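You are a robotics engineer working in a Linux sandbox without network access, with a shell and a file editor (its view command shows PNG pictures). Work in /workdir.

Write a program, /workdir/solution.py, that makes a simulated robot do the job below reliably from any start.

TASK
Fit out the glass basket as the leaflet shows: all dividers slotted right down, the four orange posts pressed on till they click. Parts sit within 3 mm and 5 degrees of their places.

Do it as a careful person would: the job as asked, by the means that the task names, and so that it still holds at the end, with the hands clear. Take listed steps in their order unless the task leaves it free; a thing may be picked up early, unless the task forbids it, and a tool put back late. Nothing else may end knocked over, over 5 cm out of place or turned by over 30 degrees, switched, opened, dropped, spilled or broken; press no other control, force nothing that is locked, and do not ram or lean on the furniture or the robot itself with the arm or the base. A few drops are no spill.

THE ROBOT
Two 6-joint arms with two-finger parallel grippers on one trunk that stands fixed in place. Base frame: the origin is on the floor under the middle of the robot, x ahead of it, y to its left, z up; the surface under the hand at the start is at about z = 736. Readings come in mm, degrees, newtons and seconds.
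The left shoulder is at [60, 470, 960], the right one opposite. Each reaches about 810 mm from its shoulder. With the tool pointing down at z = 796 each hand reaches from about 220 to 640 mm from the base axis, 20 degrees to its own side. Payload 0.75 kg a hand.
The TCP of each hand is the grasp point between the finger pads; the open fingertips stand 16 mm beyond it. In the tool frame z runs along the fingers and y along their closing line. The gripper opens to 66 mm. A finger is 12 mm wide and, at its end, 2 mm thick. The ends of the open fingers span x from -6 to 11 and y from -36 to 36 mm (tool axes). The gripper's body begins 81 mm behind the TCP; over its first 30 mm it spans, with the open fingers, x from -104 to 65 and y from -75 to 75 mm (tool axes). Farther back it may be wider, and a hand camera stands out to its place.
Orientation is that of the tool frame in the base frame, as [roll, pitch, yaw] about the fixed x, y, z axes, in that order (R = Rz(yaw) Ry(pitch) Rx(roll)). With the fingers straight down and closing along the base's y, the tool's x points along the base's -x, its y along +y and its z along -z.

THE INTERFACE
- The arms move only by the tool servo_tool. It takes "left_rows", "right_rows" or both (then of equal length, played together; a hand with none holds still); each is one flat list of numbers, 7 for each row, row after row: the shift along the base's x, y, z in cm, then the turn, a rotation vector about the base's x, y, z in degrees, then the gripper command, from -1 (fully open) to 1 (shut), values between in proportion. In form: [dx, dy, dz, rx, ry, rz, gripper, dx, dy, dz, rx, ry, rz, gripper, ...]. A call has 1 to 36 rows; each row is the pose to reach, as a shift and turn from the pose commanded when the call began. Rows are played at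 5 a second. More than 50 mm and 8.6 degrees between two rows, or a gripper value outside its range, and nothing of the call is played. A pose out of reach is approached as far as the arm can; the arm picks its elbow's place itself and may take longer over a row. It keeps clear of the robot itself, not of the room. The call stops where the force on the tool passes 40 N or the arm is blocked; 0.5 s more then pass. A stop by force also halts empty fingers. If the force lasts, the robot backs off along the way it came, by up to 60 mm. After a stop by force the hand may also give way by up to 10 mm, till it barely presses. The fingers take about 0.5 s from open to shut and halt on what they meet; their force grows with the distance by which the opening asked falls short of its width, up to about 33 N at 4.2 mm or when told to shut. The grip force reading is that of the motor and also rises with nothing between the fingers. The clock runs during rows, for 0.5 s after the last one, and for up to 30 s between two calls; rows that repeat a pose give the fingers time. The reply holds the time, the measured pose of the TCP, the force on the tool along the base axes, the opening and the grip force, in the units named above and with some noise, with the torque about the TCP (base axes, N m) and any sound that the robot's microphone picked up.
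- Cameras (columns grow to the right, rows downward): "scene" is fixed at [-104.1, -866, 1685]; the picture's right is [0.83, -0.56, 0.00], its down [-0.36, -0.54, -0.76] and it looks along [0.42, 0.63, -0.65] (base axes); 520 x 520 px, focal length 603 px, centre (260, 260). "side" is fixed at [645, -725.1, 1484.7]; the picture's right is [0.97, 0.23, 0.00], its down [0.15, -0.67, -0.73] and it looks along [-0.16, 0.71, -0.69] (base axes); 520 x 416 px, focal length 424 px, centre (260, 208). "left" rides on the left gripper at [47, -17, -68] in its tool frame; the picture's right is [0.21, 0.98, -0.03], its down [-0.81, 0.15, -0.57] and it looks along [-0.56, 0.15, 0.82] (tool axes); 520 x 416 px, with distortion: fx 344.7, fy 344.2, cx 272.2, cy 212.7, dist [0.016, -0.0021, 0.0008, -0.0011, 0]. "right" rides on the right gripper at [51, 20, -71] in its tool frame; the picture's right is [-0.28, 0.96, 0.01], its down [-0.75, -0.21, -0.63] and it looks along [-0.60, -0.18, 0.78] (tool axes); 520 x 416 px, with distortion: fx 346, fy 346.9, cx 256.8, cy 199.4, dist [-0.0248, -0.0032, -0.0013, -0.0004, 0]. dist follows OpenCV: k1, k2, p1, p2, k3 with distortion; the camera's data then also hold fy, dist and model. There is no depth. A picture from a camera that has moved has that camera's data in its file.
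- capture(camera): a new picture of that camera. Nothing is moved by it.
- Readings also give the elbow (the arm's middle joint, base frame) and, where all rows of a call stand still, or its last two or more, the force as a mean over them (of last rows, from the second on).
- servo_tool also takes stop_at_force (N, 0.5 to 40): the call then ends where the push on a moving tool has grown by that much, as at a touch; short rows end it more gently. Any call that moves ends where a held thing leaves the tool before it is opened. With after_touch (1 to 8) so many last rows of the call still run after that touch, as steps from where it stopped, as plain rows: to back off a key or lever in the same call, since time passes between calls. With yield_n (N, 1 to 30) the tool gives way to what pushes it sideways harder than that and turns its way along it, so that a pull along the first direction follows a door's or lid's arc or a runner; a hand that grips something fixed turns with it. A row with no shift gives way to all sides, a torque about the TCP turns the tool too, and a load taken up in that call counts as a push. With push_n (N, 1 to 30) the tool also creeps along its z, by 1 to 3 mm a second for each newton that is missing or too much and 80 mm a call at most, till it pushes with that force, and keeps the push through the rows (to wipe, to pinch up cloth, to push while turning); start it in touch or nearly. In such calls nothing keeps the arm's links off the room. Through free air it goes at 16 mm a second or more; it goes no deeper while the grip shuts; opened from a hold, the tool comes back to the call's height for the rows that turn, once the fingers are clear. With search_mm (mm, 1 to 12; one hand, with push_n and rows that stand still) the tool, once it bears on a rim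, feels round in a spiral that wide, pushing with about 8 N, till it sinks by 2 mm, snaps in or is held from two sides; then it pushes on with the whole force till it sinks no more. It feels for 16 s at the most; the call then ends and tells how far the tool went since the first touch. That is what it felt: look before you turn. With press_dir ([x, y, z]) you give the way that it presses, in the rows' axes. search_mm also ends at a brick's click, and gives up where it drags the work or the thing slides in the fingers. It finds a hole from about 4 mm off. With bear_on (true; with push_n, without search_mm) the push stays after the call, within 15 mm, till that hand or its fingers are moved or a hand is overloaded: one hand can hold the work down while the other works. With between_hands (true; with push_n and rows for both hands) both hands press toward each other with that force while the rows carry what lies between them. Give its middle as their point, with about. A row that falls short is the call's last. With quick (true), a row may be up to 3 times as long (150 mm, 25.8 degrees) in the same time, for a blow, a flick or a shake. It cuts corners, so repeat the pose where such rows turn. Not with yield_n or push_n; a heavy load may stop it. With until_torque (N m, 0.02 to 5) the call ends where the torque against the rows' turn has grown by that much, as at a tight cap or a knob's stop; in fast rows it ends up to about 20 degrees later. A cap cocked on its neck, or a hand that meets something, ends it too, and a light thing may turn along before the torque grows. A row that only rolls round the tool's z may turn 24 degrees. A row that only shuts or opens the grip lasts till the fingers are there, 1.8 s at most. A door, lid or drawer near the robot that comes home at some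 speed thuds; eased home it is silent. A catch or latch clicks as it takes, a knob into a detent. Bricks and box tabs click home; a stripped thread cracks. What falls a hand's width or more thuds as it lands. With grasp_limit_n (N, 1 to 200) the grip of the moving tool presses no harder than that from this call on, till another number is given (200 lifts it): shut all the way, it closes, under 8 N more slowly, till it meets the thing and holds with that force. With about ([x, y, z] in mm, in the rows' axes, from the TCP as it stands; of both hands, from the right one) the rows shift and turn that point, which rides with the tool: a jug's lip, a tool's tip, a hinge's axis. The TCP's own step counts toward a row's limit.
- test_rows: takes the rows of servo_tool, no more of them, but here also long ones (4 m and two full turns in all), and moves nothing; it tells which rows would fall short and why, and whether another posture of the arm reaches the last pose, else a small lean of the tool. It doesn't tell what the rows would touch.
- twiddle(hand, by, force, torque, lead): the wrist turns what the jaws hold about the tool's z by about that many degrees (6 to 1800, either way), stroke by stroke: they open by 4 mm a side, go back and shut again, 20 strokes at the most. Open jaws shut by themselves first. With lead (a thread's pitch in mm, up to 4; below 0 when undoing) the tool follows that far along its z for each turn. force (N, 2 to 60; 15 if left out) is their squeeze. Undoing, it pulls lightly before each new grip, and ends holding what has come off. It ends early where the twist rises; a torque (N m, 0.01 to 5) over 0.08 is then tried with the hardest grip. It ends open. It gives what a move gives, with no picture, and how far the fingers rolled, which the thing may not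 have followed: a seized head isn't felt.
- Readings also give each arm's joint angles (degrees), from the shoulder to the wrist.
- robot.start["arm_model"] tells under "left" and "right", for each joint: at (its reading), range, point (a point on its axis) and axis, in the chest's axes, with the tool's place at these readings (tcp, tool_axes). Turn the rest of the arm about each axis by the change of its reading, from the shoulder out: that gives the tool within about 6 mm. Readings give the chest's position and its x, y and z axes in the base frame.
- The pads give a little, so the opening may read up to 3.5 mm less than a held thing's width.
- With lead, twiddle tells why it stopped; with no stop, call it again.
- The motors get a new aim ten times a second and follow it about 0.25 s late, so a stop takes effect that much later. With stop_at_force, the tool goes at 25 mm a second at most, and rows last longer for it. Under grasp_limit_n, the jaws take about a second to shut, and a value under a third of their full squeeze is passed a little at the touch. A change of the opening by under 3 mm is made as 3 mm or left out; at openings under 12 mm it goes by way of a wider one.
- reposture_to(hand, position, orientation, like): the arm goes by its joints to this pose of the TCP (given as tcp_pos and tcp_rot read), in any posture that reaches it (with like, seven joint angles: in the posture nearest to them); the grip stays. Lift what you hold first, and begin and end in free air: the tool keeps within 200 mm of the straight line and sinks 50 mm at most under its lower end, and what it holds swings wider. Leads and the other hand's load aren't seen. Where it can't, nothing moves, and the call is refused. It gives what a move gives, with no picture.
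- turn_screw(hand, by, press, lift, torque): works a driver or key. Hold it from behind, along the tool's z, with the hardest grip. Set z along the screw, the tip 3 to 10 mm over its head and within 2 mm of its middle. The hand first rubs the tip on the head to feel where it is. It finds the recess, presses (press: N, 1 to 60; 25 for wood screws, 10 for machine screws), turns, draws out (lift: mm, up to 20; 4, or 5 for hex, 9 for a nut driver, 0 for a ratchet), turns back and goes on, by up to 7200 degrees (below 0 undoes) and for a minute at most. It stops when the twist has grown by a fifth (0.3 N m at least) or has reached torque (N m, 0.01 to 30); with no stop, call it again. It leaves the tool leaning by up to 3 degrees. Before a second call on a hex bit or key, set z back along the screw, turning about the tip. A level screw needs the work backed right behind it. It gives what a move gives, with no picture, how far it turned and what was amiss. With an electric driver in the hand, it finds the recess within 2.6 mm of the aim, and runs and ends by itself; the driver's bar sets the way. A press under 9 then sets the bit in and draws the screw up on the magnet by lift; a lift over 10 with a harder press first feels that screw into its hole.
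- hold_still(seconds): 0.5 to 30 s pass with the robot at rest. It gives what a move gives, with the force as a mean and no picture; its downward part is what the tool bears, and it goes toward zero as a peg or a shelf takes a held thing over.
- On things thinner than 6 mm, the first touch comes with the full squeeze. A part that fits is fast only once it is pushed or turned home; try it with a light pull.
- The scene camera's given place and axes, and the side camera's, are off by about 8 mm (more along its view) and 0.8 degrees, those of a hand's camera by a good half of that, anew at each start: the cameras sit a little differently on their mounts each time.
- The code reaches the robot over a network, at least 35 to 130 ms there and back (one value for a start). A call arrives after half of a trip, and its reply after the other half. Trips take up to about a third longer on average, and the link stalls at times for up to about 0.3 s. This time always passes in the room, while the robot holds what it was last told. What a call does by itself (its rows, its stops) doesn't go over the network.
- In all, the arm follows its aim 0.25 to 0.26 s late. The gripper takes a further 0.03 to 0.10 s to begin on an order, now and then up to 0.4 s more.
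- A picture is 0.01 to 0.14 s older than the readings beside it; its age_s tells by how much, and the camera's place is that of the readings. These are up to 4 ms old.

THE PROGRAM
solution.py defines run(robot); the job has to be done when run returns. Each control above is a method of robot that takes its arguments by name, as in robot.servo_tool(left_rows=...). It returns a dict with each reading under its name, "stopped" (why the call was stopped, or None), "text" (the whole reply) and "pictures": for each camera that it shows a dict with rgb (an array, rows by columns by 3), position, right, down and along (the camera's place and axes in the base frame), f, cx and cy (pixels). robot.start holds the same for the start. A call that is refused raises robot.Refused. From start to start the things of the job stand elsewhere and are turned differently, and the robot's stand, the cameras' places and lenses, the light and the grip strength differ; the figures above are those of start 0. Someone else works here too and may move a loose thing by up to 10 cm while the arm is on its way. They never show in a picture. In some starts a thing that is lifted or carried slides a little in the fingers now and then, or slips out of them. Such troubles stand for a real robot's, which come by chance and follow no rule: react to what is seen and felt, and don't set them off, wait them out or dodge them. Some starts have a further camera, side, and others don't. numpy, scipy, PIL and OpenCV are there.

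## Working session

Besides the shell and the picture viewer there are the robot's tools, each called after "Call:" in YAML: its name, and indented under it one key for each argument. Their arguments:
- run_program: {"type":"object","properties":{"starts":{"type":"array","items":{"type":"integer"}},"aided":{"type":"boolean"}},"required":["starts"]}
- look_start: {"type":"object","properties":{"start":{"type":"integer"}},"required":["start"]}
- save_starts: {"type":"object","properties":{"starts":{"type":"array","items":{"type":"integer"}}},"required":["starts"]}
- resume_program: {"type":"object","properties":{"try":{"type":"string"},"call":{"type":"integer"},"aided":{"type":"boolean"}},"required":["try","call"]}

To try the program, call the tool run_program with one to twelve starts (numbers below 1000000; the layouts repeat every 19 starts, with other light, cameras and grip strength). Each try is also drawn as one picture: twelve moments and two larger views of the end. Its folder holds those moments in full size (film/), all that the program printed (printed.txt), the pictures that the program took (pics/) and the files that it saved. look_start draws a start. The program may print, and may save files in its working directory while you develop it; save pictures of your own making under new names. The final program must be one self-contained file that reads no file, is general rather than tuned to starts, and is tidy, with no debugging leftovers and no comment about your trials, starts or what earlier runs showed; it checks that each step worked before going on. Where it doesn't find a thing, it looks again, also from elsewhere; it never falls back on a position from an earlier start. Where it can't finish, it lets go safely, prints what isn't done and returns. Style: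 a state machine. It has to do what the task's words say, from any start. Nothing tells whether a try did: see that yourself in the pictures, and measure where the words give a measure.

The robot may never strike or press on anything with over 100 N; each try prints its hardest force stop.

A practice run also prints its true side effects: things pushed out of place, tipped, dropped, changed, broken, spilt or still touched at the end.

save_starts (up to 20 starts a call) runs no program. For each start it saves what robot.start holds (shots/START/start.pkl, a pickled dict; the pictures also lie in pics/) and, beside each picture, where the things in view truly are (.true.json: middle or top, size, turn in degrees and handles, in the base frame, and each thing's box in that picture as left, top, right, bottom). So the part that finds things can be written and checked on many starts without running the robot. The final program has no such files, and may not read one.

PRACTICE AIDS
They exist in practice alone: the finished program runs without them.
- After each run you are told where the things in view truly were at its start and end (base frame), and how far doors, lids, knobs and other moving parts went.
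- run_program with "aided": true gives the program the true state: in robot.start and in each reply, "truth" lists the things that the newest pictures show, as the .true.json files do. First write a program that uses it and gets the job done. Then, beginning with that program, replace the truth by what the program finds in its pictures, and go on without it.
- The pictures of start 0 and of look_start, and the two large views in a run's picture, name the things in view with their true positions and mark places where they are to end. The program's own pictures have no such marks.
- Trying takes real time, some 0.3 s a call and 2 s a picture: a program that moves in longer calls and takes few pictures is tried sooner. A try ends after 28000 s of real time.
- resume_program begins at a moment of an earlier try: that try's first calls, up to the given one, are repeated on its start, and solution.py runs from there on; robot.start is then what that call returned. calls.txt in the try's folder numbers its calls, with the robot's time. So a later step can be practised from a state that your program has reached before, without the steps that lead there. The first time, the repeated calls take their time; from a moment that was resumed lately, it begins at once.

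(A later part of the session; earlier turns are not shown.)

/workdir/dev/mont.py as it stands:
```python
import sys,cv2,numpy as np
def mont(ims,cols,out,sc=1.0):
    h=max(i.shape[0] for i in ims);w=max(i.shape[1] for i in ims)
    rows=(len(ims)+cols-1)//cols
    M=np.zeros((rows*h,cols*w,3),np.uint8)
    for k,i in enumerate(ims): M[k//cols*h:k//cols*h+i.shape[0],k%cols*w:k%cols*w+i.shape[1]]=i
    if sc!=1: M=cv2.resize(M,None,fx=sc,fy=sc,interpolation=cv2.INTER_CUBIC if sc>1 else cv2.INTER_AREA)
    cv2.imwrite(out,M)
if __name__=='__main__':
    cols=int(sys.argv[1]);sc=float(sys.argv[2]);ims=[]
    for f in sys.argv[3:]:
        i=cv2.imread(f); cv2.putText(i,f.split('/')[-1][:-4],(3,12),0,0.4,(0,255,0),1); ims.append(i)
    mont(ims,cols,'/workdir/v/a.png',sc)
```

```bash
cd /workdir && cat t43.py && cat dev/ed.py && cat mk.sh && grep -n "^class \|^def \|    def " src/[a-e]*.py
```

```text
exec(open('dev/u.py').read())
S,K=shots('029_start162');st,L,KK=load('029_start162');k=K['basket']['scale'];post=Post(k);P={p.n:p for p in S}
H={n:kw for n,t,kw in KK if t=='held'}
for n,m in((339,434),(434,434),(501,501),(509,505),(528,566),(566,566)):
    own,other=P[n-1],P[n];pose=own.tool@inverse(P[m-1].tool)@H[m]['pose'];sol=[(H[m]['basket'],Basket(k).boxes)]
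    pose,sc=post.refined([own,other],pose,(.2,1.5,1e-3,3,.5,3),sol,rough=())
    print(n,np.array(sc),[round(agreement(pose,[v],s),2) for v,s in zip(post.views([own,other],pose,sol),(2,1))],[len(v[1]) for v in post.views([own,other],pose,sol)],own.colours(carried(pose,[8*Z,20*Z])).round().tolist(),other.colours(carried(pose,[8*Z])).round())
import re
class F:
    def __init__(s,n):
        import glob
        s.p=glob.glob(f'/workdir/src/{n}*')[0];s.s=open(s.p).read()
    def rep(s,a,b,n=1):
        assert s.s.count(a)>=1 and (n!=1 or s.s.count(a)==1),(s.s.count(a),a[:80]);s.s=s.s.replace(a,b);s.save();return s
    def span(s,name,after=''):
        o=s.s.index(after) if after else 0
        m=re.compile(r'^( *)(@[\w.]+\n *)?(def|class) '+name+r'\b',re.M).search(s.s,o);assert m,name
        e=re.compile(r'\n\n+(?= {0,%d}\S)'%len(m[1])).search(s.s,m.end())
        return m.start(),(e.start()+1 if e else len(s.s.rstrip('\n'))+1)
    def fn(s,name,new,after=''):
        a,b=s.span(name,after);new=new.strip('\n')
        s.s=s.s[:a]+new+'\n'+s.s[b:] if new else s.s[:a].rstrip('\n')+'\n'+s.s[b:];s.save();return s
    def add(s,name,new,after=''):
        a,b=s.span(name,after);new=new.strip('\n');s.s=s.s[:b]+('\n' if new[0]==' ' else '\n\n')+new+'\n'+s.s[b:];s.save();return s
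    def get(s,name,after=''):
        a,b=s.span(name,after);return s.s[a:b]
    def save(s): open(s.p,'w').write(s.s)
cd /workdir; cat src/*.py $1 dev/rec.py > solution.py && python3 -m py_compile solution.py
src/a_geometry.py:23:def shift(offset):
src/a_geometry.py:29:def turn(axis, degrees):
src/a_geometry.py:37:def nudged(pose, change):
src/a_geometry.py:44:def difference(pose, other):
src/a_geometry.py:51:def carried(pose, points):
src/a_geometry.py:55:def heading(direction):
src/a_geometry.py:59:def wrapped(degrees, period=360):
src/a_geometry.py:63:def levelled(pose):
src/a_geometry.py:67:def raised(pose, height):
src/a_geometry.py:71:def backed(tool, distance):
src/a_geometry.py:77:def hand_pose(point, yaw=0, lean=0):
src/a_geometry.py:82:def clearance(points, solids):
src/a_geometry.py:91:def cheapest(options):
src/a_geometry.py:99:def best(finds):
src/a_geometry.py:104:class Trouble(Exception):
src/a_geometry.py:108:class Chain:
src/a_geometry.py:111:    def __init__(self, model, chest):
src/a_geometry.py:118:    def links(self, joints):
src/a_geometry.py:128:    def forward(self, joints):
src/a_geometry.py:131:    def jacobian(self, joints):
src/a_geometry.py:138:    def wrist(self, tool):
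src/a_geometry.py:141:    def backward(self, tool):
src/a_geometry.py:154:    def loads(self, joints):
src/b_picture.py:11:def hidden(points, eye, boxes):
src/b_picture.py:20:def unsigned(edges):
src/b_picture.py:24:def sampled(image, pixels):
src/b_picture.py:29:def blurred(image, sigma):
src/b_picture.py:33:class Picture:
src/b_picture.py:36:    def __init__(self, data, balance=1):
src/b_picture.py:54:    def eye(self):
src/b_picture.py:58:    def orange(self):
src/b_picture.py:66:    def behind(self, solids):
src/b_picture.py:73:    def colours(self, points):
src/b_picture.py:76:    def ray(self, pixels):
src/b_picture.py:80:    def project(self, points):
src/b_picture.py:84:    def shows(self, points, solids=()):
src/b_picture.py:93:    def plan(self, plane, half, step):
src/b_picture.py:107:    def matches(self, plane, edges, reach, angles, step):
src/b_picture.py:116:        def evidence(bearing, signed):
src/b_picture.py:132:    def laid(self, pose, edges):
src/b_picture.py:140:    def steps(self, pose, edges, width):
src/b_picture.py:148:    def find_edges(self, pose, edges, span):
src/b_picture.py:163:    def misses(self, pose, edges, normal, found):
src/b_picture.py:172:    def agreement(self, pose, edges, slack=1):
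src/b_picture.py:180:def fitted(pose, views, spans, spread=FREE, expected=None):
src/b_picture.py:203:def agreement(pose, views, slack=1):
src/b_picture.py:209:def best_matches(scores, plane, angles, step):
src/b_picture.py:217:def strokes(pictures):
src/c_basket.py:13:def four_ways(vectors):
src/c_basket.py:18:def scaled_edges(edges, scale):
src/c_basket.py:22:def facing(edges, eye):
src/c_basket.py:26:class Basket:
src/c_basket.py:43:    def __init__(self, scale):
src/c_basket.py:50:    def solids(self, pose):
src/c_basket.py:53:    def in_view(self, picture, pose):
src/c_basket.py:60:    def refined(self, picture, pose, spans=(3, 2, 1.5, 1.5)):
src/c_basket.py:63:    def rim_tints(self, picture, pose, rims):
src/c_basket.py:72:    def support(self, pictures, pose):
src/c_basket.py:83:    def spotted(self, picture, plane):
src/c_basket.py:105:    def squared(self, picture, pose):
src/c_basket.py:129:    def on_grid(self, picture, pose):
src/c_basket.py:144:    def sought(self, picture, pose):
src/c_basket.py:149:        def merit(option):
src/c_basket.py:161:    def followed(self, pictures, expected):
src/c_basket.py:163:        def rated(pose, rounds=((5, 3), (2, 1.5)), least=0.27):
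src/d_parts.py:11:class Grip:
src/d_parts.py:14:    def __init__(self, cost, pose, opening, width):
src/d_parts.py:18:def misplacement(part, pose, seat):
src/d_parts.py:26:def face_grips(scale):
src/d_parts.py:37:def width_grips(scale):
src/d_parts.py:48:def tab_grips(scale, depth):
src/d_parts.py:59:def post_grips(scale, leans=range(0, 51, 5), outward=4):
src/d_parts.py:66:def slanting_grips(scale):
src/d_parts.py:72:def lifting_grips(scale):
src/d_parts.py:81:class Divider:
src/d_parts.py:86:    def __init__(self, colour, scale):
src/d_parts.py:113:    def held_aright(self):
src/d_parts.py:118:    def has_entered(aside, depth):
src/d_parts.py:121:    def face(self, eye):
src/d_parts.py:134:    def views(self, pictures, pose, solids=()):
src/d_parts.py:143:    def coloured(self, pictures, spots, solids):
src/d_parts.py:155:    def depth(self, z):
src/d_parts.py:159:    def refined(self, pictures, pose, solids=(), spread=FREE, first=()):
src/d_parts.py:171:    def centred(self, pictures, pose, reach):
src/d_parts.py:188:    def followed(self, picture):
src/d_parts.py:200:    def in_fingers(self, own, other, tool, solids):
src/d_parts.py:208:        def rated(guess):
src/d_parts.py:234:    def at_seat(self, pictures, seat, solids):
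src/d_parts.py:240:        def rated(guess, spans, spread):
src/d_parts.py:245:        def askew(way, one, other):
src/d_parts.py:262:def standing_dividers(pictures, table, scale):
src/d_parts.py:269:    def gaps(pose, other):
src/d_parts.py:294:class FallenDivider(Divider):
src/d_parts.py:299:    def __init__(self, colour, scale):
src/d_parts.py:303:    def sightings(self, pictures, table, solids):
src/d_parts.py:323:    def followed(self, picture):
src/d_parts.py:329:class Post:
src/d_parts.py:335:    def __init__(self, scale):
src/d_parts.py:343:    def held_aright(self):
src/d_parts.py:348:    def has_entered(aside, depth):
src/d_parts.py:351:    def outline(self, eye):
src/d_parts.py:372:    def tinted_views(self, pictures, pose, solids):
src/d_parts.py:377:    def views(self, pictures, pose, solids):
src/d_parts.py:381:    def refined(self, pictures, guess, spread, solids=(), rough=((14, 10), (7, 5), (3,))):
src/d_parts.py:391:    def followed(self, picture):
src/d_parts.py:399:    def in_fingers(self, own, other, tool, solids):
src/d_parts.py:403:        def rated(angle, **how):
src/d_parts.py:418:    def at_seat(self, pictures, seat, solids):
src/d_parts.py:426:def orange_spots(picture, height):
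src/d_parts.py:438:def standing_posts(pictures, table, scale):
src/d_parts.py:452:class FallenPost(Post):
src/d_parts.py:457:    def __init__(self, scale):
src/d_parts.py:461:    def lying(self, middle, yaw):
src/d_parts.py:464:    def sightings(self, pictures, table, solids):
src/d_parts.py:473:    def followed(self, picture):
src/d_parts.py:479:def fallen_part(like, scans, table, solids):
src/d_parts.py:485:    def possible(pose):
src/e_arm.py:19:def finger_boxes(opening):
src/e_arm.py:29:def hand_points(opening):
src/e_arm.py:36:def hand_balls(tool):
src/e_arm.py:40:def gap(balls, others):
src/e_arm.py:44:class Arm:
src/e_arm.py:45:    def __init__(self, robot, name):
src/e_arm.py:59:    def read(self, reply):
src/e_arm.py:67:    def tool(self):
src/e_arm.py:71:    def holds(self):
src/e_arm.py:75:    def resting(self):
src/e_arm.py:79:    def tool_at(self, joints):
src/e_arm.py:82:    def joints_for(self, tool):
src/e_arm.py:85:    def strain(self, tool, sink=0):
src/e_arm.py:97:    def play(self, joints):
src/e_arm.py:100:    def order(self, joints, slack):
src/e_arm.py:104:    def send(self, aims):
src/e_arm.py:126:    def follow(self, path, free=True):
src/e_arm.py:142:    def slide(self, target, step, free=True):
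src/e_arm.py:150:    def lowest(self, tool):
src/e_arm.py:156:    def swing(self, target):
src/e_arm.py:169:    def settle(self, target, within=1.0, height=2.5, lever=100.0, tries=8):
src/e_arm.py:185:    def press(self, force):
src/e_arm.py:193:    def ease_off(self):
src/e_arm.py:198:    def set_fingers(self, opening, rows=3):
src/e_arm.py:202:    def looking(self, eye, target, spin=0, yaw=None):
src/e_arm.py:204:        def aimed(way):
src/e_arm.py:212:    def would_see(self, tool, points):
src/e_arm.py:218:    def viewpoint(self, eye, target, spin=0, yaw=None):
src/e_arm.py:225:    def balls(self, tool):
src/e_arm.py:231:    def solids(self):
src/e_arm.py:234:    def photograph(self):
src/e_arm.py:243:def calibrate(arms, sights, basket, scale):
src/e_arm.py:253:    def adopt(values):
src/e_arm.py:261:    def misses(values):
src/e_arm.py:272:    def errors(values):
```

```bash
cd /workdir && sed -n 316,406p src/f_job.py
```

```text
        """Make sure that the lower end of the part in the hand has entered its seat."""
        self.follow_basket(self.look_at_load(arm))
        part = arm.load
        off = misplacement(part, arm.tool @ part.in_hand, self.seat)
        note('entry', np.abs(off[:, :2]).max(0), off[:, 2].min() - part.entry, off[:, 2].max() - part.entry)
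        if not part.has_entered(np.abs(off[:, :2]).max(), part.entry - off[:, 2].max()):
            raise Trouble("the part has not entered its seat")

    def is_home(self, pictures):
        """Whether the step's part is right down in its seat; its pose there is noted."""
        part = self.steps[0].part
        part.pose = part.at_seat(pictures, self.seat, [(self.pose, self.basket.bulk * [1, 1, 0.9])])
        if part.pose is None or not (self.clicked or isinstance(part, Divider)):
            return False
        off = misplacement(part, part.pose, self.seat)
        return np.abs(off[:, :2]).max() < 4 and off[:, 2].max() < 2.5 + self.clicked

    # ---- choices ----

    def approach(self):
        """The tool's pose with the part in the hand in its seat; None if it is held amiss."""
        arm, part = self.holder, self.holder.load
        strain, tool = easiest(arm, part, self.seat, inverse(part.in_hand))
        room = clearance(carried(tool, hand_points(round(arm.opening))), self.solids)
        note('carry strain', strain, room)
        return tool if strain < 1.08 and room > part.least_room and part.held_aright else None

    def place_for_basket(self, lacks):
        """Where to draw the basket, as little as will do, so that lacks(its pose) is least."""
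        pulls = range(0, 101, 10)
        _, pull = cheapest((lacks(self.home @ shift(-pull * X)), pull) for pull in pulls)
        return self.home @ shift(-(pull + min(pull, 8)) * X)

    def post_put_aside(self):
        """The post in the hand, standing or lying where a post once stood, easy to take."""
        arm, scale, options = self.holder, self.basket.scale, []
        free = [stand for stand in self.stands if clearance([stand + 20 * Z], self.crowd) > 15]
        for stand, yaw in itertools.product(free, [None, *range(0, 360, 20)]):
            post = Post(scale) if yaw is None else FallenPost(scale)
            post.pose = post.lying(stand + RADIUS * scale * Z, yaw) if post.fallen else shift(stand)
            post.in_hand = arm.load.in_hand
            strain, tool = easiest(arm, post, post.pose, inverse(post.in_hand))
            if strain < EASY and clearance(carried(tool, hand_points(30)), self.crowd) > 0:
                picks = pickings(self.arms, [post], self.crowd, [post.colour])
                options += [(plan.cost + post.fallen, post) for plan
                            in offers(self.arms, self.steps[0], self.pose, picks).values()]
        return cheapest(options)[1] if options else arm.load

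    def step_done(self):
        step = self.steps.pop(0)
        self.basket.contents.append((step.seat, step.part.boxes))
        self.troubles = 0
        for arm in self.arms:
            arm.heard = ""
        return self.choosing

    def after_trouble(self):
        self.troubles += 1
        if self.troubles < PATIENCE:
            return self.recovering
        return self.finishing if self.troubles < PATIENCE + 3 else None

    # ---- states ----

    def calibrating(self):
        """Find the basket, and learn from its grid where each arm truly is."""
        left, right = self.arms
        sights, misses = [], []
        self.park(left)
        for arm, views in ((left, CALIBRATION_VIEWS[:-1]), (right, CALIBRATION_VIEWS),
                           (left, CALIBRATION_VIEWS[-1:])):
            self.park(arm.other)
            mirror = np.array([1, arm.side, 1])
            for eye, target, spin in views:
                middle = self.pose[:3, 3] if sights else WORK + 2 * self.aside
                arm.swing(arm.viewpoint(middle + mirror * eye, middle + mirror * target,
                                        spin * arm.side))
                found = self.sight(arm, bool(sights))
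                if found:
                    sights.append(found[0])
                    self.pose, scale, misses = calibrate(self.arms, sights, found[1],
                                                         self.basket.scale)
                    self.table, self.basket = self.pose, Basket(scale)
        note('cal', self.pose[:3, 3], heading(self.pose[:3, 0]), self.basket.scale * 354.6, misses)
        for a in self.arms: note(a.offsets, difference(a.camera, a.mount), a.balance)
        keep('basket', pose=self.pose, scale=self.basket.scale)
        good = [sight[0] for sight, miss in zip(sights, misses) if miss < 2]
        if min(good.count(left), good.count(right)) < 5 or misses[-1] > 4:
            raise Trouble("the sights of the basket are too few or disagree")
        self.steps, self.troubles = leaflet_steps(self.basket.scale), 0
        self.calibrated = True
```

```bash
cd /workdir && sed -n 1,80p src/d_parts.py && sed -n 325,498p src/d_parts.py
```

```text
# --------------------------------------------------------------------------
# The parts
# --------------------------------------------------------------------------

LENGTH, HEIGHT, THICK, SLOT_WIDTH = 338.0, 61.0, 4.0, 5.0
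RADIUS, SHOULDER, NUB, TALL = 11.0, 36.0, 6.5, 48.5
TRAY_FLOOR, DIVIDER_SEAT, POST_SEAT = 4.0, 8.3, 72.3
UPRIGHT = (1e-3, 1e-3, 1e-3, 20, 20, 0.3)


class Grip:
    """A way to hold a part: the tool's pose in its frame, and the opening before and after."""

    def __init__(self, cost, pose, opening, width):
        self.cost, self.pose, self.opening, self.width = cost, pose, opening, width


def misplacement(part, pose, seat):
    """How far each corner of a part's foot is from its place, in the seat's axes."""
    foot = part.corners[part.corners[:, 2] == part.corners[:, 2].min()]
    return min((carried(inverse(seat) @ pose @ spin, foot) - foot for spin in turn(Z, part.spins)),
               key=norm)


@functools.cache
def face_grips(scale):
    """By a divider's faces, from above, where the fingers end in the middle of a cell."""
    return [Grip(cost + abs(lean - 15) / 100,
                 hand_pose([lean / 10 - offset * scale, 0, abs(lean) / 7 - depth], 0, lean),
                 14, THICK * scale)
            for offset, depth, cost in ((68, 18, 0), (68, 11, 0.2), (68, 1, 1.5),
                                        (135, 17, 0.5), (135, 11, 0.7), (135, 1, 2.5))
            for lean in range(-10, 36, 5)]


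@functools.cache
def width_grips(scale):
    """Across a divider's width, with the fingertips just past the far face or level with it."""
    face = shift(-HEIGHT / 2 * scale * Z) @ turn(X, 90)
    return [Grip(1 + (offset + abs(lean)) / 100 - depth / 10,
                 face @ turn(Z, yaw) @ hand_pose([-offset * scale, 0, -depth], 0, lean)
                 @ shift([-3, 0, -16]), WIDE, HEIGHT * scale)
            for yaw, offset, depth, lean
            in itertools.product((0, 180), (0, 68), (2, 7), (-15, 0, 15, 30))]


@functools.cache
def tab_grips(scale, depth):
    """Across the tab between two slots, this far under the top; they need no room beside it."""
    tab = (SLOTS[1] - SLOTS[0] - SLOT_WIDTH) * scale
    return [Grip(1.5 + (abs(offset) + abs(lean)) / 150 - reach / 10,
                 shift([offset * scale, 0, -depth]) @ turn(X, 90)
                 @ hand_pose(-reach * Z, yaw, lean) @ shift([-3, 0, -16]), min(tab + 3, WIDE), tab)
            for yaw, offset, reach, lean
            in itertools.product((90, -90), (0, 68, -68), (2, 4), range(-45, 46, 15))]


@functools.cache
def post_grips(scale, leans=range(0, 51, 5), outward=4):
    """Across a post, so far out from the TCP."""
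    return [Grip(abs(lean - 25) / 100,
                 hand_pose(24 * scale * Z, 0, lean) @ shift([-4, 0, -outward]),
                 38, 2 * RADIUS * scale) for lean in leans]


def slanting_grips(scale):
    """Those that can both take up a lying post and set it on its peg."""
    return post_grips(scale, (-56, -49, -42, 50, 57, 64), 9)


@functools.cache
def lifting_grips(scale):
    """Those that only serve to lay a lying post elsewhere: steeply across it, or by its ends."""
    side = shift(TALL / 2 * scale * Z) @ turn(Y, -90)
    return (post_grips(scale, (-125, -108, -90, -72, 76, 90, 108, 125), 9)
            + [Grip(1.5 + abs(lean) / 100, side @ hand_pose(NONE, yaw, lean) @ shift([-3, 0, -10]),
                    TALL * scale + 12, TALL * scale)
               for yaw in (90, -90) for lean in range(-30, 46, 15)])


        note('fallen followed', score, difference(pose, self.pose))
        return pose if score > 0.3 else None


class Post:
    """A post's shape; its origin is the middle of its foot, z runs up along it."""

    colour = "orange"
    spins, sink, least_room, fallen = np.arange(0, 360, 15), 50, -3, False

    def __init__(self, scale):
        self.scale, self.pose, self.in_hand = scale, None, None
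        self.picks, self.puts = post_grips(scale), post_grips(scale) + slanting_grips(scale)
        self.entry = (PEG_TOP - POST_SEAT) * scale
        self.boxes = np.array([[[-12, -12, 0], [12, 12, TALL]]]) * scale
        self.corners = four_ways([[RADIUS, 0, 0], [NUB, 0, TALL]]) * scale

    @property
    def held_aright(self):
        """Whether it is held from above, as it has to be to go on."""
        return self.in_hand[2, 2] < -0.3

    @staticmethod
    def has_entered(aside, depth):
        return aside < min(4.5, 2.2 + depth)

    def outline(self, eye):
        """The edges of its silhouette from eye."""
        eye = eye / self.scale
        edges = []
        for radius, low, high in ((RADIUS, 0, SHOULDER), (NUB, SHOULDER, TALL - 1)):
            graze = np.degrees(np.arccos(radius / max(norm(eye[:2]), radius)))
            for out in turn(Z, heading(eye) + np.array([graze, -graze]))[:, :3, 0]:
                edges += [[radius * out + z * Z, Z, -out, NONE]
                          for z in np.arange(low + 2, high - 1, 2) if graze > 60]
            for out in turn(Z, np.arange(0, 360, 120 / radius))[:, :3, 0]:
                for z, end in ((low, -Z), (high, Z)):
                    way = eye - radius * out - z * Z
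                    if (way @ out > 0) != (way @ end > 0):
                        edges.append([eye - way, np.cross(Z, out), -out - end, NONE])
        edges = np.array(edges)
        rays = eye - edges[:, 0]
        lines = edges[:, 0] + np.arange(-50, 50)[:, None, None] * rays / norm(eye)
        width = np.where(lines[..., 2] < SHOULDER, RADIUS, NUB) - 0.3
        inside = (norm(lines[..., :2], axis=2) < width) & (abs(lines[..., 2] - 24) < 24)
        return scaled_edges(edges[~inside.any(0)], self.scale)

    def tinted_views(self, pictures, pose, solids):
        outlines = [self.outline(carried(inverse(pose), picture.eye)) for picture in pictures]
        return [(picture.orange, edges[picture.shows(carried(pose, edges[:, 0]), solids)])
                for picture, edges in zip(pictures, outlines)]

    def views(self, pictures, pose, solids):
        tinted = self.tinted_views(pictures, pose, solids)
        return [(picture, unsigned(edges)) for picture, (_, edges) in zip(pictures, tinted)]

    def refined(self, pictures, guess, spread, solids=(), rough=((14, 10), (7, 5), (3,))):
        """The pose near guess that fits best, and how well its colour fits each picture."""
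        pose = guess
        for spans in rough:
            pose = fitted(pose, self.tinted_views(pictures, pose, solids), spans, spread, guess)
        spans = (3, 2, 1.5) if rough else (5, 3, 2, 1.5)
        pose = fitted(pose, self.views(pictures, pose, solids), spans, spread, guess)
        return pose, [(picture.steps(pose, edges, 2.5) > 12).sum() / (len(edges) + 3)
                      for picture, edges in self.tinted_views(pictures, pose, solids)]

    def followed(self, picture):
        """Its pose if it still stands where it stood, else None."""
        toward = turn(Z, heading(carried(inverse(self.pose), picture.eye)))
        pose, (score,) = self.refined([picture], self.pose @ toward,
                                      (1e-3, 1e-3, 1e-3, 0.1, 10, 0.1))
        note('post followed', score, difference(pose @ toward.T, self.pose))
        return pose @ toward.T if score > 0.6 else None

    def in_fingers(self, own, other, tool, solids):
        """Its pose, from the holding hand's picture and the other hand's; or None."""
        expected, pivot = tool @ self.in_hand, shift(TALL / 2 * self.scale * Z)

        def rated(angle, **how):
            guess = expected @ pivot @ turn(Y, angle) @ inverse(pivot)
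            spread = (0.2, 1.5 + abs(angle) / 10, 1e-3, 3, 0.5, 3)
            pose, scores = self.refined([own, other], guess, spread, solids, **how)
            scores += [agreement(pose, [view], slack)
                       for view, slack in zip(self.views([own, other], pose, solids), (2, 1))]
            return np.mean(scores) - norm(difference(pose, expected)[:3]) / 1000, pose

        finds = [rated(0, rough=()), rated(0)]
        if best(finds)[0] < 0.71:
            finds += map(rated, range(-105, 106, 14))
        score, pose = best(finds)
        note('in fingers', score, len(finds), difference(inverse(expected) @ pose, np.eye(4)))
        return pose if score > 0.58 else None

    def at_seat(self, pictures, seat, solids):
        """Its pose if it shows on this seat's peg, right down or not; else None."""
        pose, scores = self.refined(pictures, seat, (1e-3, 1e-3, 1e-3, 1, 1, 3), solids)
        note('seated', max(scores), pose[2, 3] - seat[2, 3], np.array(scores), (pose - seat)[:2, 3])
        keep('seated', pose=pose, colour=self.colour)
        return pose if max(scores) > 0.7 and norm(pose[:2, 3] - seat[:2, 3]) < 4 else None


def orange_spots(picture, height):
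    """The points at a height under which the picture has an orange patch of a post's size."""
    red, green, _ = np.moveaxis(picture.rgb, 2, 0)
    mask = (picture.orange.gray > 38) & (green < 0.72 * red) & (green > 0.25 * red)
    _, _, sizes, middles = cv2.connectedComponentsWithStats(mask.astype(np.uint8))
    for area, middle in zip(sizes[1:, cv2.CC_STAT_AREA], middles[1:]):
        ray = picture.ray(middle)
        depth = (height - picture.eye[2]) / ray[2]
        if 0 < depth < 700 and 200 < area * depth ** 2 / picture.focal.prod() < 1600:
            yield picture.eye + depth * ray


def standing_posts(pictures, table, scale):
    """The posts that stand on the table or in a tray."""
    found = []
    for picture in pictures:
        for spot in orange_spots(picture, table[2, 3] + 27):
            if all(norm(spot[:2] - other.pose[:2, 3]) > 20 for other in found):
                part = Post(scale)
                part.pose, scores = part.refined(pictures, shift(spot - 23 * Z), UPRIGHT)
                if sorted(scores)[-2] > 0.6: note('post', part.pose[:3, 3] - table[2, 3] * Z, np.array(scores))
                if sorted(scores)[-2] > 0.8 and max(scores) > 0.9:
                    found.append(part)
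    return found


class FallenPost(Post):
    """A post that lies on its side, its x pointing down."""

    spins, sink, fallen = np.array([0, 180]), 0, True

    def __init__(self, scale):
        super().__init__(scale)
        self.picks = slanting_grips(scale) + lifting_grips(scale)

    def lying(self, middle, yaw):
        return shift(middle) @ turn(Z, yaw) @ turn(Y, 90) @ shift(-21 * self.scale * Z)

    def sightings(self, pictures, table, solids):
        """Scores and poses, from each orange patch that is not one of the solids."""
        for picture, yaw in itertools.product(pictures, range(0, 360, 45)):
            for spot in orange_spots(picture, table[2, 3] + 15):
                if picture.shows(spot[None], solids)[0]:
                    pose, scores = self.refined(pictures, self.lying(spot, yaw),
                                                (40, 2, 1e-3, 5, 20, 20), solids)
                    yield np.mean(sorted(scores)[-2:]) ** 3, pose

    def followed(self, picture):
        pose, (score,) = self.refined([picture], self.pose, (5, 1e-3, 1e-3, 0.1, 10, 1))
        note('fallen followed', score, difference(pose, self.pose))
        return pose if score > 0.6 else None


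def fallen_part(like, scans, table, solids):
    """The fallen part of this kind that a scan shows best; or None."""
    part = (FallenPost(like.scale) if isinstance(like, Post)
            else FallenDivider(like.colour, like.scale))
    core = np.linspace(part.corners, part.corners[::-1], 50)[5:-5].reshape(-1, 3)

    def possible(pose):
        """It rests on the solids, is not sunk in them and is not one of them."""
        halves = (carried(pose, core[side * core[:, 0] >= 0]) for side in (1, -1))
        return all(-4 < clearance(half, solids) < 30 for half in halves) and all(
            np.abs(misplacement(part, pose, other)[:, 1:]).max() > 10 for other, _ in solids)

    finds = [(score, pose) for pictures in scans
             for score, pose in part.sightings(pictures, table, solids) if possible(pose)]
    score, part.pose = best(finds)
    if score: note('fallen', score, carried(part.pose, part.corners).mean(0) - table[2, 3] * Z, part.pose[2, :3], heading(part.pose[:3, 2]))
    keep('fallen', pose=part.pose, colour=part.colour)
    return part if score > (0.62 if isinstance(part, Post) else 0.35) else None
```

```bash
cd /workdir && sed -n 1,242p src/e_arm.py; sed -n 128,208p src/b_picture.py
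```

```text
# --------------------------------------------------------------------------
# An arm: its true pose from its readings, and moves that allow for friction
# --------------------------------------------------------------------------

WIDE = 66.0
SAG = np.array([0, 0.21, 0.11, 0.6, 0.6, 0])                # degrees for each N m of own weight
GIVE = np.array([0.2, 0.27, 0.19, 0.6, 0.42, 0.6])          # degrees for each N m of load
PLAY = np.array([0.13, 0.58, 0.42, 0.12, 0.17, 0.18])       # half the dead band of friction
PLAY_BY_LOAD = np.array([0, 0.085, 0, 0, 0, 0])
SIGHT_HOLE = np.array([20, 0, 16])      # the camera aims through this point of the tool's frame
HAND = np.array([[0, 0, -25, 45], [-10, 35, -100, 58], [-10, -35, -100, 58], [-85, 0, -117, 38],
                 [0, 0, -160, 50]])
BODY = np.array([[[-65, -75, -200], [50, 75, -65]], [[-115, -30, -150], [0, 30, -90]]])
OUTPOSTS = np.array([[x, k * y, z] for k in (1, -1)
                     for x, y, z in ((15, 75, -75), (-15, 75, -75), (-110, 25, -100))])
TRUNK_EDGE = np.array([165, 833])       # x and z of the front edge of the robot's own platform


def finger_boxes(opening):
    """The fingers, as slices that thicken from the tips, and their knuckles."""
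    finger = np.array([[[-4 - 0.36 * back, 0, 8 - back],
                        [10 + 0.17 * back, 5 + 0.4 * back, 16 - back]]
                       for back in range(0, 80, 8)] + [[[10, 0, -62], [32, 34, -38]]])
    finger += opening / 2 * Y + [[-1], [1]]
    return np.concatenate([finger, finger * [1, -1, 1]])


@functools.cache
def hand_points(opening):
    """Points all over the fingers and the gripper's body, in the tool's frame."""
    boxes = np.r_[finger_boxes(opening), BODY]
    shares = np.array(list(itertools.product((0.1, 0.5, 0.9), (0.1, 0.5, 0.9), (0.9,))))
    return (boxes[:, :1] + shares * (boxes[:, 1:] - boxes[:, :1])).reshape(-1, 3)


def hand_balls(tool):
    return np.c_[carried(tool, HAND[:, :3]), HAND[:, 3]]


def gap(balls, others):
    return (norm(balls[:, None, :3] - others[:, :3], axis=2) - balls[:, 3:] - others[:, 3]).min()


class Arm:
    def __init__(self, robot, name):
        self.robot, self.name = robot, name
        self.chain = Chain(robot.start["arm_model"][name], robot.start["chest position"])
        self.side = np.sign(self.chain.shoulder[1])
        self.read(robot.start)
        self.preview = Picture(robot.start["pictures"][name])
        self.mount = inverse(self.chain.forward(self.joints)) @ self.preview.pose
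        self.base, self.offsets, self.camera = np.eye(4), np.zeros(6), self.mount
        self.slack, self.trim = np.zeros(6), np.zeros(6)
        self.aim = self.resting
        self.asked, self.adrift = WIDE, False       # adrift: the aim is known only roughly
        self.load, self.other, self.heard = None, None, ""
        self.balance = np.ones(3)

    def read(self, reply):
        tool = shift(reply[self.name + "_tcp_pos"])
        angles = reply[self.name + "_tcp_rot"]
        tool[:3, :3] = Rotation.from_euler("xyz", angles, degrees=True).as_matrix()
        self.joints = self.chain.backward(tool)
        self.opening = reply[self.name + "_opening"]

    @property
    def tool(self):
        return self.tool_at(self.joints)

    @property
    def holds(self):
        return self.asked == 0 and self.opening > 1.2

    @property
    def resting(self):
        """The aim that keeps the arm where it is."""
        return self.chain.forward(self.order(self.joints, 0))

    def tool_at(self, joints):
        return self.base @ self.chain.forward(joints + self.offsets)

    def joints_for(self, tool):
        return self.chain.backward(inverse(self.base) @ tool) - self.offsets

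    def strain(self, tool, sink=0):
        """0 for an easy pose; over 1 near a joint's end, a straight arm or wrist, or the trunk.

        sink: how far below the pose the hand will be aimed, to press.
        """
        wrist = self.chain.wrist(inverse(self.base) @ tool)
        q = self.joints_for(tool)
        room = (carried(tool, OUTPOSTS)[:, ::2] - TRUNK_EDGE - [0, sink]).max(1).min()
        return max(0, (norm(wrist) - 530) / 60, (260 - norm(wrist[:2])) / 110, (q[1] - 65) / 12,
                   (32 - q[4]) / 17, (q[4] - 105) / 15, (max(abs(q[[3, 5]])) - 135) / 30,
                   (55 - room) / 50)

    def play(self, joints):
        return PLAY + PLAY_BY_LOAD * np.abs(self.chain.loads(joints))

    def order(self, joints, slack):
        """The joints to command so that the arm comes to rest at these."""
        return joints - SAG * self.chain.loads(joints) + slack * self.play(joints) + self.trim

    def send(self, aims):
        """Play commanded poses."""
        grip = 1 - 2 * self.asked / WIDE
        dense = []
        for before, aim in zip([self.aim, *aims], aims):
            change = difference(aim, before)
            count = int(max(norm(change[:3]) / 8, norm(change[3:]) / 48)) + 1
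            dense += [nudged(before, change * (k + 1) / count) for k in range(count)]
        for first in range(0, len(dense), 36):
            part = dense[first:first + 36]
            change = difference(np.array(part), self.aim)
            rows = np.c_[change[:, 3:] / 10, change[:, :3], np.full(len(part), grip)]
            reply = self.robot.servo_tool(**{self.name + "_rows": rows.ravel().tolist()})
            self.read(reply)
            self.aim = part[-1]
            self.heard += reply.get("heard", "")
            short = re.search(r"out of reach.*?row (\d+)", reply["text"])
            if reply["stopped"] or short:
                self.aim = self.resting if reply["stopped"] else part[int(short[1]) - 1]
                self.adrift = True
                raise Trouble(reply["stopped"] or f"the {self.name} arm fell short")

    def follow(self, path, free=True):
        """Move through joint positions; in free air, learn from where the arm ends."""
        start, slack, aims = self.joints, self.slack, []
        for before, joints in zip([start, *path], path):
            slack = np.clip(slack + (joints - before) / 0.06, -1, 1)
            aims.append(self.chain.forward(self.order(joints, slack)))
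        self.send(aims)
        if free and self.adrift:
            self.aim, self.adrift = self.chain.forward(self.order(self.joints, slack)), False
        play = self.play(self.joints)
        lag = wrapped(self.chain.backward(self.aim) - self.order(self.joints, 0))
        sliding = slack * (self.joints - start) > 0.15
        self.slack = np.where(sliding, slack, np.clip(lag / play, -1, 1))
        if free:
            self.trim = self.trim + 0.75 * (lag - self.slack * play)

    def slide(self, target, step, free=True):
        """Move the tool in a straight line, by about step mm a row."""
        start = self.tool
        change = difference(target, start)
        count = int(max(norm(change[:3]) / 5, norm(change[3:]) / step)) + 1
        self.follow([self.joints_for(nudged(start, change * (k + 1) / count))
                     for k in range(count)], free)

    def lowest(self, tool):
        points = [[0, 0, 16], [65, 0, -81], *OUTPOSTS]
        if self.load is not None:
            points += list(carried(self.load.in_hand, self.load.corners))
        return carried(tool, points)[:, 2].min()

    def swing(self, target):
        """Move joint by joint, sinking no lower on the way than at the lower end."""
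        start, end = self.joints, self.joints_for(target)
        floor = min(self.lowest(self.tool), self.lowest(target))
        change = difference(target, self.tool)
        count = int(max(norm(change[:3]) / 5.5, norm(change[3:]) / 28,
                        np.abs(end - start).max() / 7)) + 2
        path = []
        for t in np.arange(1, count + 1) / count:
            tool = self.tool_at(start + (end - start) * (t - 0.08 * np.sin(2 * np.pi * t)))
            path.append(self.joints_for(shift(max(0, floor - self.lowest(tool)) * Z) @ tool))
        self.follow(path + [end])

    def settle(self, target, within=1.0, height=2.5, lever=100.0, tries=8):
        """Correct the pose in small steps; lever is the mm that a radian of error counts."""
        weights, trim = np.r_[np.full(3, np.radians(lever)), 1, 1, within / height], self.trim
        miss = np.zeros(6)
        for done in range(tries):
            before, miss = miss, difference(target, self.tool)
            if norm(miss * weights) < within:
                return
            if done and norm(miss[3:]) > 3: note('settle', done, miss[3:])
            if done > 1 and norm(miss[3:]) > 5.5 and miss[3:] @ before[3:] > 30:
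                self.trim = trim
                raise Trouble("something is in the way")
            rates = self.chain.jacobian(self.joints + self.offsets) * weights[:, None]
            matrix = rates.T @ rates + np.diag([0.3, 6, 0.3, 0.1, 0.1, 0.1])
            self.follow([self.joints + np.linalg.solve(matrix, rates.T @ (miss * weights))])

    def press(self, force):
        """Bear down on what the hand touches with up to this force, and ease off again."""
        bends = -force * GIVE * np.degrees(self.chain.jacobian(self.joints)[5]) / 1000
        shares = np.r_[np.linspace(0.1, 1, 10), 1, 1]
        self.send(list(self.chain.forward(self.chain.backward(self.aim) + np.outer(shares, bends))))
        note('press', force, last(self.name + '_force'))
        self.ease_off()

    def ease_off(self):
        change = difference(self.resting, self.aim)
        self.slack = np.zeros(6)
        self.send([nudged(self.aim, share * change) for share in (0.4, 0.7, 1)])

    def set_fingers(self, opening, rows=3):
        self.asked = opening
        self.send([self.aim] * rows)

    def looking(self, eye, target, spin=0, yaw=None):
        """The tool's pose at which the camera looks from eye at target, past the fingers."""
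        def aimed(way):
            x, y, z = way
            return turn(X, heading([z, -y])) @ turn(Y, heading([np.hypot(y, z), x]))

        start = hand_pose(eye, heading(target - eye) if yaw is None else yaw)
        return (start @ aimed((target - eye) @ start[:3, :3]) @ turn(Z, spin)
                @ aimed(SIGHT_HOLE - self.camera[:3, 3]).T @ shift(-self.camera[:3, 3]))

    def would_see(self, tool, points):
        """The share of the points that the camera would show with the tool at this pose."""
        self.preview.pose = tool @ self.camera
        self.preview.blockers = [(tool, finger_boxes(WIDE)), *self.other.solids()]
        return self.preview.shows(points).mean()

    def viewpoint(self, eye, target, spin=0, yaw=None):
        """As looking, from as near to eye as the arm gets with ease."""
        home = self.chain.shoulder + [260, -160 * self.side, 200]
        options = [self.looking(eye + part * (home - eye), target, spin, yaw)
                   for part in np.linspace(0, 1, 21)]
        return min(options, key=lambda tool: max(self.strain(tool), 0.85))

    def balls(self, tool):
        """Balls (middle and radius) that cover the hand and the forearm."""
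        links = self.chain.links(self.chain.backward(tool))
        forearm = np.linspace(links[2][:3, 3], links[4][:3, 3], 5)
        return np.r_[hand_balls(tool), np.c_[forearm, np.full(5, 50)]]

    def solids(self):
        return [(self.tool, np.r_[finger_boxes(self.opening), BODY])]

    def photograph(self):
        picture = Picture(self.robot.capture(camera=self.name)["pictures"][self.name], self.balance)
        picture.joints = self.joints = self.chain.backward(picture.pose @ inverse(self.mount))
        picture.pose = self.tool @ self.camera
        picture.blockers = [(self.tool, finger_boxes(self.opening)), *self.other.solids()]
        keep('shot', pose=picture.pose, tool=self.tool, opening=self.opening, blockers=picture.blockers, other=self.other.tool, balance=self.balance)
        return picture


                score += evidence(round(bearing / 12) * 12, bright.any())[
                    row:row + count, column:column + count]
        return scores / len(edges)

    def laid(self, pose, edges):
        """Each sample's pixel, direction and normal, and the sign of its brighter side."""
        pixels, ahead, bright = (self.project(carried(pose, edges[:, 0] + offset))
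                                 for offset in (0, edges[:, 1], edges[:, 2]))
        along = (ahead - pixels) / (norm(ahead - pixels, axis=1, keepdims=True) + 1e-9)
        normal = along[:, ::-1] * [1, -1]
        return pixels, along, normal, np.sign(((bright - pixels) * normal).sum(1))[:, None]

    def steps(self, pose, edges, width):
        """How much brighter it is width mm to each sample's bright side than to the other."""
        if not len(edges):
            return np.zeros(0)
        pixels, _, normal, sign = self.laid(pose, edges)
        reach = sign * normal * (1 + width * self.focal[0] / norm(self.eye - pose[:3, 3]))
        return np.subtract(*sampled(self.gray, np.array([pixels + reach, pixels - reach])))

    def find_edges(self, pose, edges, span):
        """Each sample's normal, the place of the edge found along it, and a weight."""
        pixels, along, normal, sign = self.laid(pose, edges)
        steps = np.arange(-span - 1, span + 1.01, 0.5)
        across = pixels[:, None] + steps[:, None] * normal[:, None]
        profile = sum(sampled(self.rgb, across + k * along[:, None]) for k in (-1, 0, 1)) / 3
        slope = profile[:, 2:] - profile[:, :-2]
        slope = np.where(sign == 0, np.sqrt((slope ** 2).mean(2)), slope.mean(2) * sign)
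        before, here, after, steps = slope[:, :-2], slope[:, 1:-1], slope[:, 2:], steps[2:-2]
        peaks = np.where((here >= before) & (here > after), np.maximum(here, 0), 0)
        top = np.arange(len(edges)), (peaks * np.exp(-0.5 * (steps / span) ** 2)).argmax(1)
        curve = np.minimum(before[top] - 2 * here[top] + after[top], -1e-6)
        offset = steps[top[1]] + np.clip(0.25 * (before[top] - after[top]) / curve, -0.3, 0.3)
        return normal, (pixels * normal).sum(1) + offset, np.clip((peaks[top] - 2) / 4, 0, 1)

    def misses(self, pose, edges, normal, found):
        """How far the samples lie from the edges found, and how nudging the pose moves them."""
        points = carried(pose, edges[:, 0])
        local = (points - self.eye) @ self.pose[:3, :3]
        scaled = normal * self.focal / local[:, 2:]
        rate = np.c_[scaled, -(scaled * local[:, :2]).sum(1) / local[:, 2]] @ self.pose[:3, :3].T
        return (found - (self.project(points) * normal).sum(1),
                np.c_[np.radians(np.cross(points - pose[:3, 3], rate)), rate])

    def agreement(self, pose, edges, slack=1):
        """From 0 to 1 for each sample: whether the picture has an edge there."""
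        if not len(edges):
            return np.zeros(0)
        normal, found, weight = self.find_edges(pose, edges, 2 * slack)
        return weight * np.exp(-0.8 * (self.misses(pose, edges, normal, found)[0] / slack) ** 2)


def fitted(pose, views, spans, spread=FREE, expected=None):
    """The pose that best lays the edges onto each (picture, edges) of views.

    spans: how far edges are sought, in pixels, round by round.  spread: how far
    the pose may lie from the expected one, about and along its own axes.
    """
    expected = pose if expected is None else expected
    prior = np.kron(np.eye(2), expected[:3, :3].T) / np.array(spread)[:, None]
    prior = prior.T @ prior
    views = [(picture, edges) for picture, edges in views if len(edges)]
    for span in spans:
        finds = [picture.find_edges(pose, edges, span) for picture, edges in views]
        for _ in range(3):
            matrix, pull = prior.copy(), prior @ difference(expected, pose)
            for (picture, edges), (normal, found, weight) in zip(views, finds):
                miss, rate = picture.misses(pose, edges, normal, found)
                weight = weight / (1 + (3 * miss / span) ** 2)
                matrix += rate.T @ (rate * weight[:, None])
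                pull += rate.T @ (miss * weight)
            pose = nudged(pose, np.linalg.solve(matrix, pull))
    return pose


def agreement(pose, views, slack=1):
    """The share of all the views' samples that lie on an edge."""
    scores = np.concatenate([picture.agreement(pose, edges, slack) for picture, edges in views])
    return scores.sum() / (len(scores) + 3)
```

```bash
cd /workdir && cat dev/u.py; cat nn.sh; ls; ls -d tries/* 2>/dev/null | head -3; python3 t43.py
```

```text
import pickle,numpy as np,cv2,sys,glob,json,time
sys.path.insert(0,'/workdir/dev')
from mont import mont
np.set_printoptions(precision=2,suppress=True,linewidth=200)
def note(*a): print(*[f"{x:.2f}" if isinstance(x,(float,np.floating)) else x for x in a])
def keep(*a,**k): pass
for _f in sorted(glob.glob('/workdir/src/*.py')): exec(compile(open(_f).read(),_f,'exec'))
def load(run):
    return pickle.load(open(f'/workdir/runs/{run}/log.pkl','rb'))
def raw(entry):
    c,p=list(entry[2]['pictures'].items())[0]
    return c,dict(p,rgb=cv2.imdecode(p['rgb'],1))
def shots(run):
    st,L,K=load(run);out=[]
    for n,tag,kw in K:
        if 'tool' in kw and L[n-1][0]=='capture':
            c,p=raw(L[n-1]);P=Picture(p,kw.get('balance',1));P.pose=kw['pose'];P.tool=kw['tool'];P.opening=kw['opening'];P.tag=tag;P.name=c;P.n=n;P.truth=L[n-1][2].get('truth')
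            P.blockers=kw.get('blockers',[(P.tool,finger_boxes(P.opening))]);P.kw=kw;out.append(P)
    return out,{t:kw for n,t,kw in K}
def canvas(P,sc=1,gamma=0.7):
    im=(np.clip(P.rgb[...,::-1]/255,0,1)**gamma*255).astype(np.uint8)
    return cv2.resize(im,None,fx=sc,fy=sc,interpolation=cv2.INTER_CUBIC) if sc!=1 else im.copy()
def dots(im,P,pts,sc=1,col=(0,255,0),r=0):
    for u,v in np.reshape(P.project(np.array(pts,float)),(-1,2)):
        if abs(u)<3000 and abs(v)<3000:
            cv2.circle(im,(int(round((u+.5)*sc-.5)),int(round((v+.5)*sc-.5))),r,col,-1)
    return im
def label(im,t): cv2.putText(im,str(t),(3,14),0,0.5,(0,255,0),1);return im
def show(ims,cols=3,sc=1.0,out='/workdir/v/a.png'): mont(ims,cols,out,sc)
def crop(P,c,sc,w=320,gamma=1.0):
    u,v=P.project(np.array(c,float))
    M=np.array([[sc,0,w/2-u*sc],[0,sc,w/2-v*sc]])
    im=cv2.warpAffine(canvas(P,1,gamma),M,(w,w),flags=cv2.INTER_CUBIC)
    def d(pts,col=(0,255,0),r=1):
        for p in P.project(pts): cv2.circle(im,tuple(int(a) for a in np.clip(np.round(M@[*p,1]),-999,9999)),r,col,-1)
    return im,d
ring=lambda r,z,n=12:np.array([[r*np.cos(a),r*np.sin(a),z] for a in np.arange(n)*2*np.pi/n])
def layout(s):
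    out=[]
    for n in range(s,60,19):
        for f in glob.glob(f'/workdir/shots/{n}/pics/*.true.json'):
            for t in json.load(open(f))['things']:
                if not any(o['name']==t['name'] and norm(np.subtract(o['centre'],t['centre']))<8 for o in out): out.append(t)
    return out
class Fake:
    def __init__(s,n): s.start=pickle.load(open(f'/workdir/shots/{n}/start.pkl','rb'))
# notes between calls: sh nn.sh 022/3 lo hi
awk -F'[][]' -v a=$2 -v b=$3 '$2>=a && $2<=b' runs/$(echo $1 | sed 's,/,_start,')/notes.txt | grep -v 'at part\|over slot\|over peg\|\] shut\|carry strain 0' | sed 's/  */ /g' | cut -c1-${4:-110}
__pycache__
dev
dn.sh
dn2.sh
fa.sh
mk.sh
mkfinal.py
mounts.py
nn.sh
p1.py
p2.py
p3.py
p4.py
p5.py
p6.py
p7.py
pics
replay.py
runs
shots
smoke.py
solution.py
src
st.py
start0
sum.py
t1.py
t10.py
t11.py
t12.py
t2.py
t20.py
t21.py
t22.py
t23.py
t24.py
t25.py
t26.py
t27.py
t28.py
t29.py
t3.py
t30.py
t31.py
t32.py
t33.py
t34.py
t35.py
t36.py
t37.py
t38.py
t39.py
t4.py
t40.py
t41.py
t42.py
t43.py
t5.py
t6.py
t7.py
t8.py
t9.py
v
vc.py
vf.py
vm.py
vp.py
vv.py
339 [0.25 0.9 ] [np.float64(0.25), np.float64(0.88)] [1, 26] [[99.0, 46.0, 17.0], [88.0, 41.0, 14.0]] [[105.  52.  21.]]
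434 [0.4  0.88] [np.float64(0.38), np.float64(0.86)] [2, 23] [[104.0, 50.0, 19.0], [91.0, 45.0, 17.0]] [[111.  53.  20.]]
501 [0.4 0.9] [np.float64(0.39), np.float64(0.79)] [2, 28] [[74.0, 30.0, 6.0], [60.0, 21.0, 5.0]] [[91. 39. 11.]]
509 [0.   0.88] [np.float64(0.0), np.float64(0.79)] [0, 21] [[65.0, 22.0, 5.0], [72.0, 28.0, 6.0]] [[55. 35. 26.]]
528 [0.   0.93] [np.float64(0.0), np.float64(0.86)] [0, 41] [[84.0, 38.0, 15.0], [81.0, 37.0, 15.0]] [[180.  95.  40.]]
566 [0.4  0.92] [np.float64(0.4), np.float64(0.78)] [2, 33] [[85.0, 38.0, 15.0], [79.0, 36.0, 14.0]] [[214. 108.  38.]]
```

```bash
cd /workdir && cat dev/rec.py dev/miss2.py dev/drop3.py; sed -n 305,316p src/f_job.py
```

```text
# ---- development recorder ----
import pickle as _pk, time as _time, traceback as _tb
np.set_printoptions(precision=2,suppress=True,linewidth=220)
_NOTES=[];_LOG=[]
def note(*a):
    _NOTES.append(f'[{len(_LOG)}] '+' '.join(f'{x:.2f}' if isinstance(x,float) else str(x) for x in a))
_KEPT=[]
def keep(tag,**kw): _KEPT.append((len(_LOG),tag,kw))
class _Rec:
    def __init__(s,r): s.r=r;s.start=r.start;s.Refused=r.Refused;s.truth=r.start.get('truth')
    def __getattr__(s,name):
        def f(**kw):
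            o=getattr(s.r,name)(**kw);d=dict(o);s.truth=o.get('truth')
            d['pictures']={c:dict(p,rgb=cv2.imencode('.png',p['rgb'])[1]) for c,p in o.get('pictures',{}).items()}
            _LOG.append((name,kw,d))
            odd={k:v for k,v in o.items() if v and not any(k.endswith(x) for x in('angles','text','elbow','taken','torque','_rot','force','_pos','position','z of','pictures','time_s','axes','opening','truth','so far'))}
            if odd: note('REPLY',odd)
            return o
        return f
_run=run
def run(robot):
    t=_time.time()
    try: _run(_Rec(robot))
    except BaseException:
        note(_tb.format_exc());print(_tb.format_exc()[-200:])
    finally:
        note('real',_time.time()-t,'cpu',_time.process_time())
        open('notes.txt','w').write('\n'.join(_NOTES)+'\n')
        _pk.dump((robot.start,_LOG,_KEPT),open('log.pkl','wb'))
def last(key): return _LOG[-1][2].get(key)


# ---- harness: grey dividers are first set beside their guides ----
_rng=np.random.default_rng()
_ch,_ce=Job.check_hold,Job.check_entry
def _hold(self,arm):
    _ch(self,arm);self.true=None
    if arm.load.colour=='grey' and self.troubles==0:
        end=self.seat@shift(_rng.choice([-165,165])*X);self.true=self.pose
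        self.pose=end@turn(Z,_rng.choice([-1,1])*_rng.uniform(1.7,2.3))@inverse(end)@self.pose;note('HARNESS',end[:3,3])
def _entry(self,arm):
    if self.true is None: _ce(self,arm)
_ck=Job.checking
def checking(self):
    if self.true is not None: self.pose=self.true
    return _ck(self)
_sd=Job.step_done
def _done(self):
    r=_sd(self)
    if len(self.steps)<8: self.steps=[]
    return r
Job.check_hold,Job.check_entry,Job.checking,Job.step_done=_hold,_entry,checking,_done

# ---- development: drop parts on purpose and let the job recover; skip a step that fails ----
_rng=np.random.default_rng()
_send=Arm.send;_J={};_SHARE=0.6
print=lambda *a:0
def _dropping(self,aims):
    J=_J.get('j')
    if self.load is not None and self.asked==0 and _J.get('left') is not None:
        if _J['left']>0: _J['left']-=1
        else:
            _J['left']=None;n=max(1,int(round(len(aims)*_J['share'])))
            _send(self,aims[:n]);self.asked=min(66,self.opening+10);_send(self,[self.aim]*3)
            _send(self,[raised(self.aim,15),raised(self.aim,30)]);self.asked=0;_send(self,[self.aim]*3)
            note('DROPPED',self.load.colour,(self.tool@self.load.in_hand)[:3,3]-(30+J.pose[2,3])*Z)
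            raise Trouble('on purpose')
    _send(self,aims)
Arm.send=_dropping
_picking=Job.picking
def picking(self):
    _J['j']=self;_J['left']=None
    if _J.get('step') is not self.steps[0] and not any(p.fallen for p in self.parts) and not self.missing and _rng.random()<(1 if self.steps[0].part.colour=="orange" else 0.2):
        _J['left'],_J['share']=(1,_rng.uniform(.4,1)) if _rng.random()<.5 else (2,_rng.uniform(.1,.7))
    _J['step']=self.steps[0]
    return _picking(self)
Job.picking=picking
_after=Job.after_trouble
def after_trouble(self):
    if self.troubles>=4 and not self.holder and self.steps:
        note('SKIP',self.steps.pop(0).name);self.troubles=0
    return _after(self)
Job.after_trouble=after_trouble
        arm.load.in_hand = inverse(arm.tool) @ pose
        keep('held', pose=pose, colour=arm.load.colour, basket=self.pose)
        return [picture.behind([(pose, arm.load.boxes)]) for picture in pictures]

    def check_hold(self, arm):
        """Make sure that the part still lies in the hand so that it can be put in."""
        self.follow_basket(self.look_at_load(arm))
        if self.approach() is None:
            raise Trouble("the part cannot be put in the way it is held")

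    def check_entry(self, arm):
        """Make sure that the lower end of the part in the hand has entered its seat."""
```

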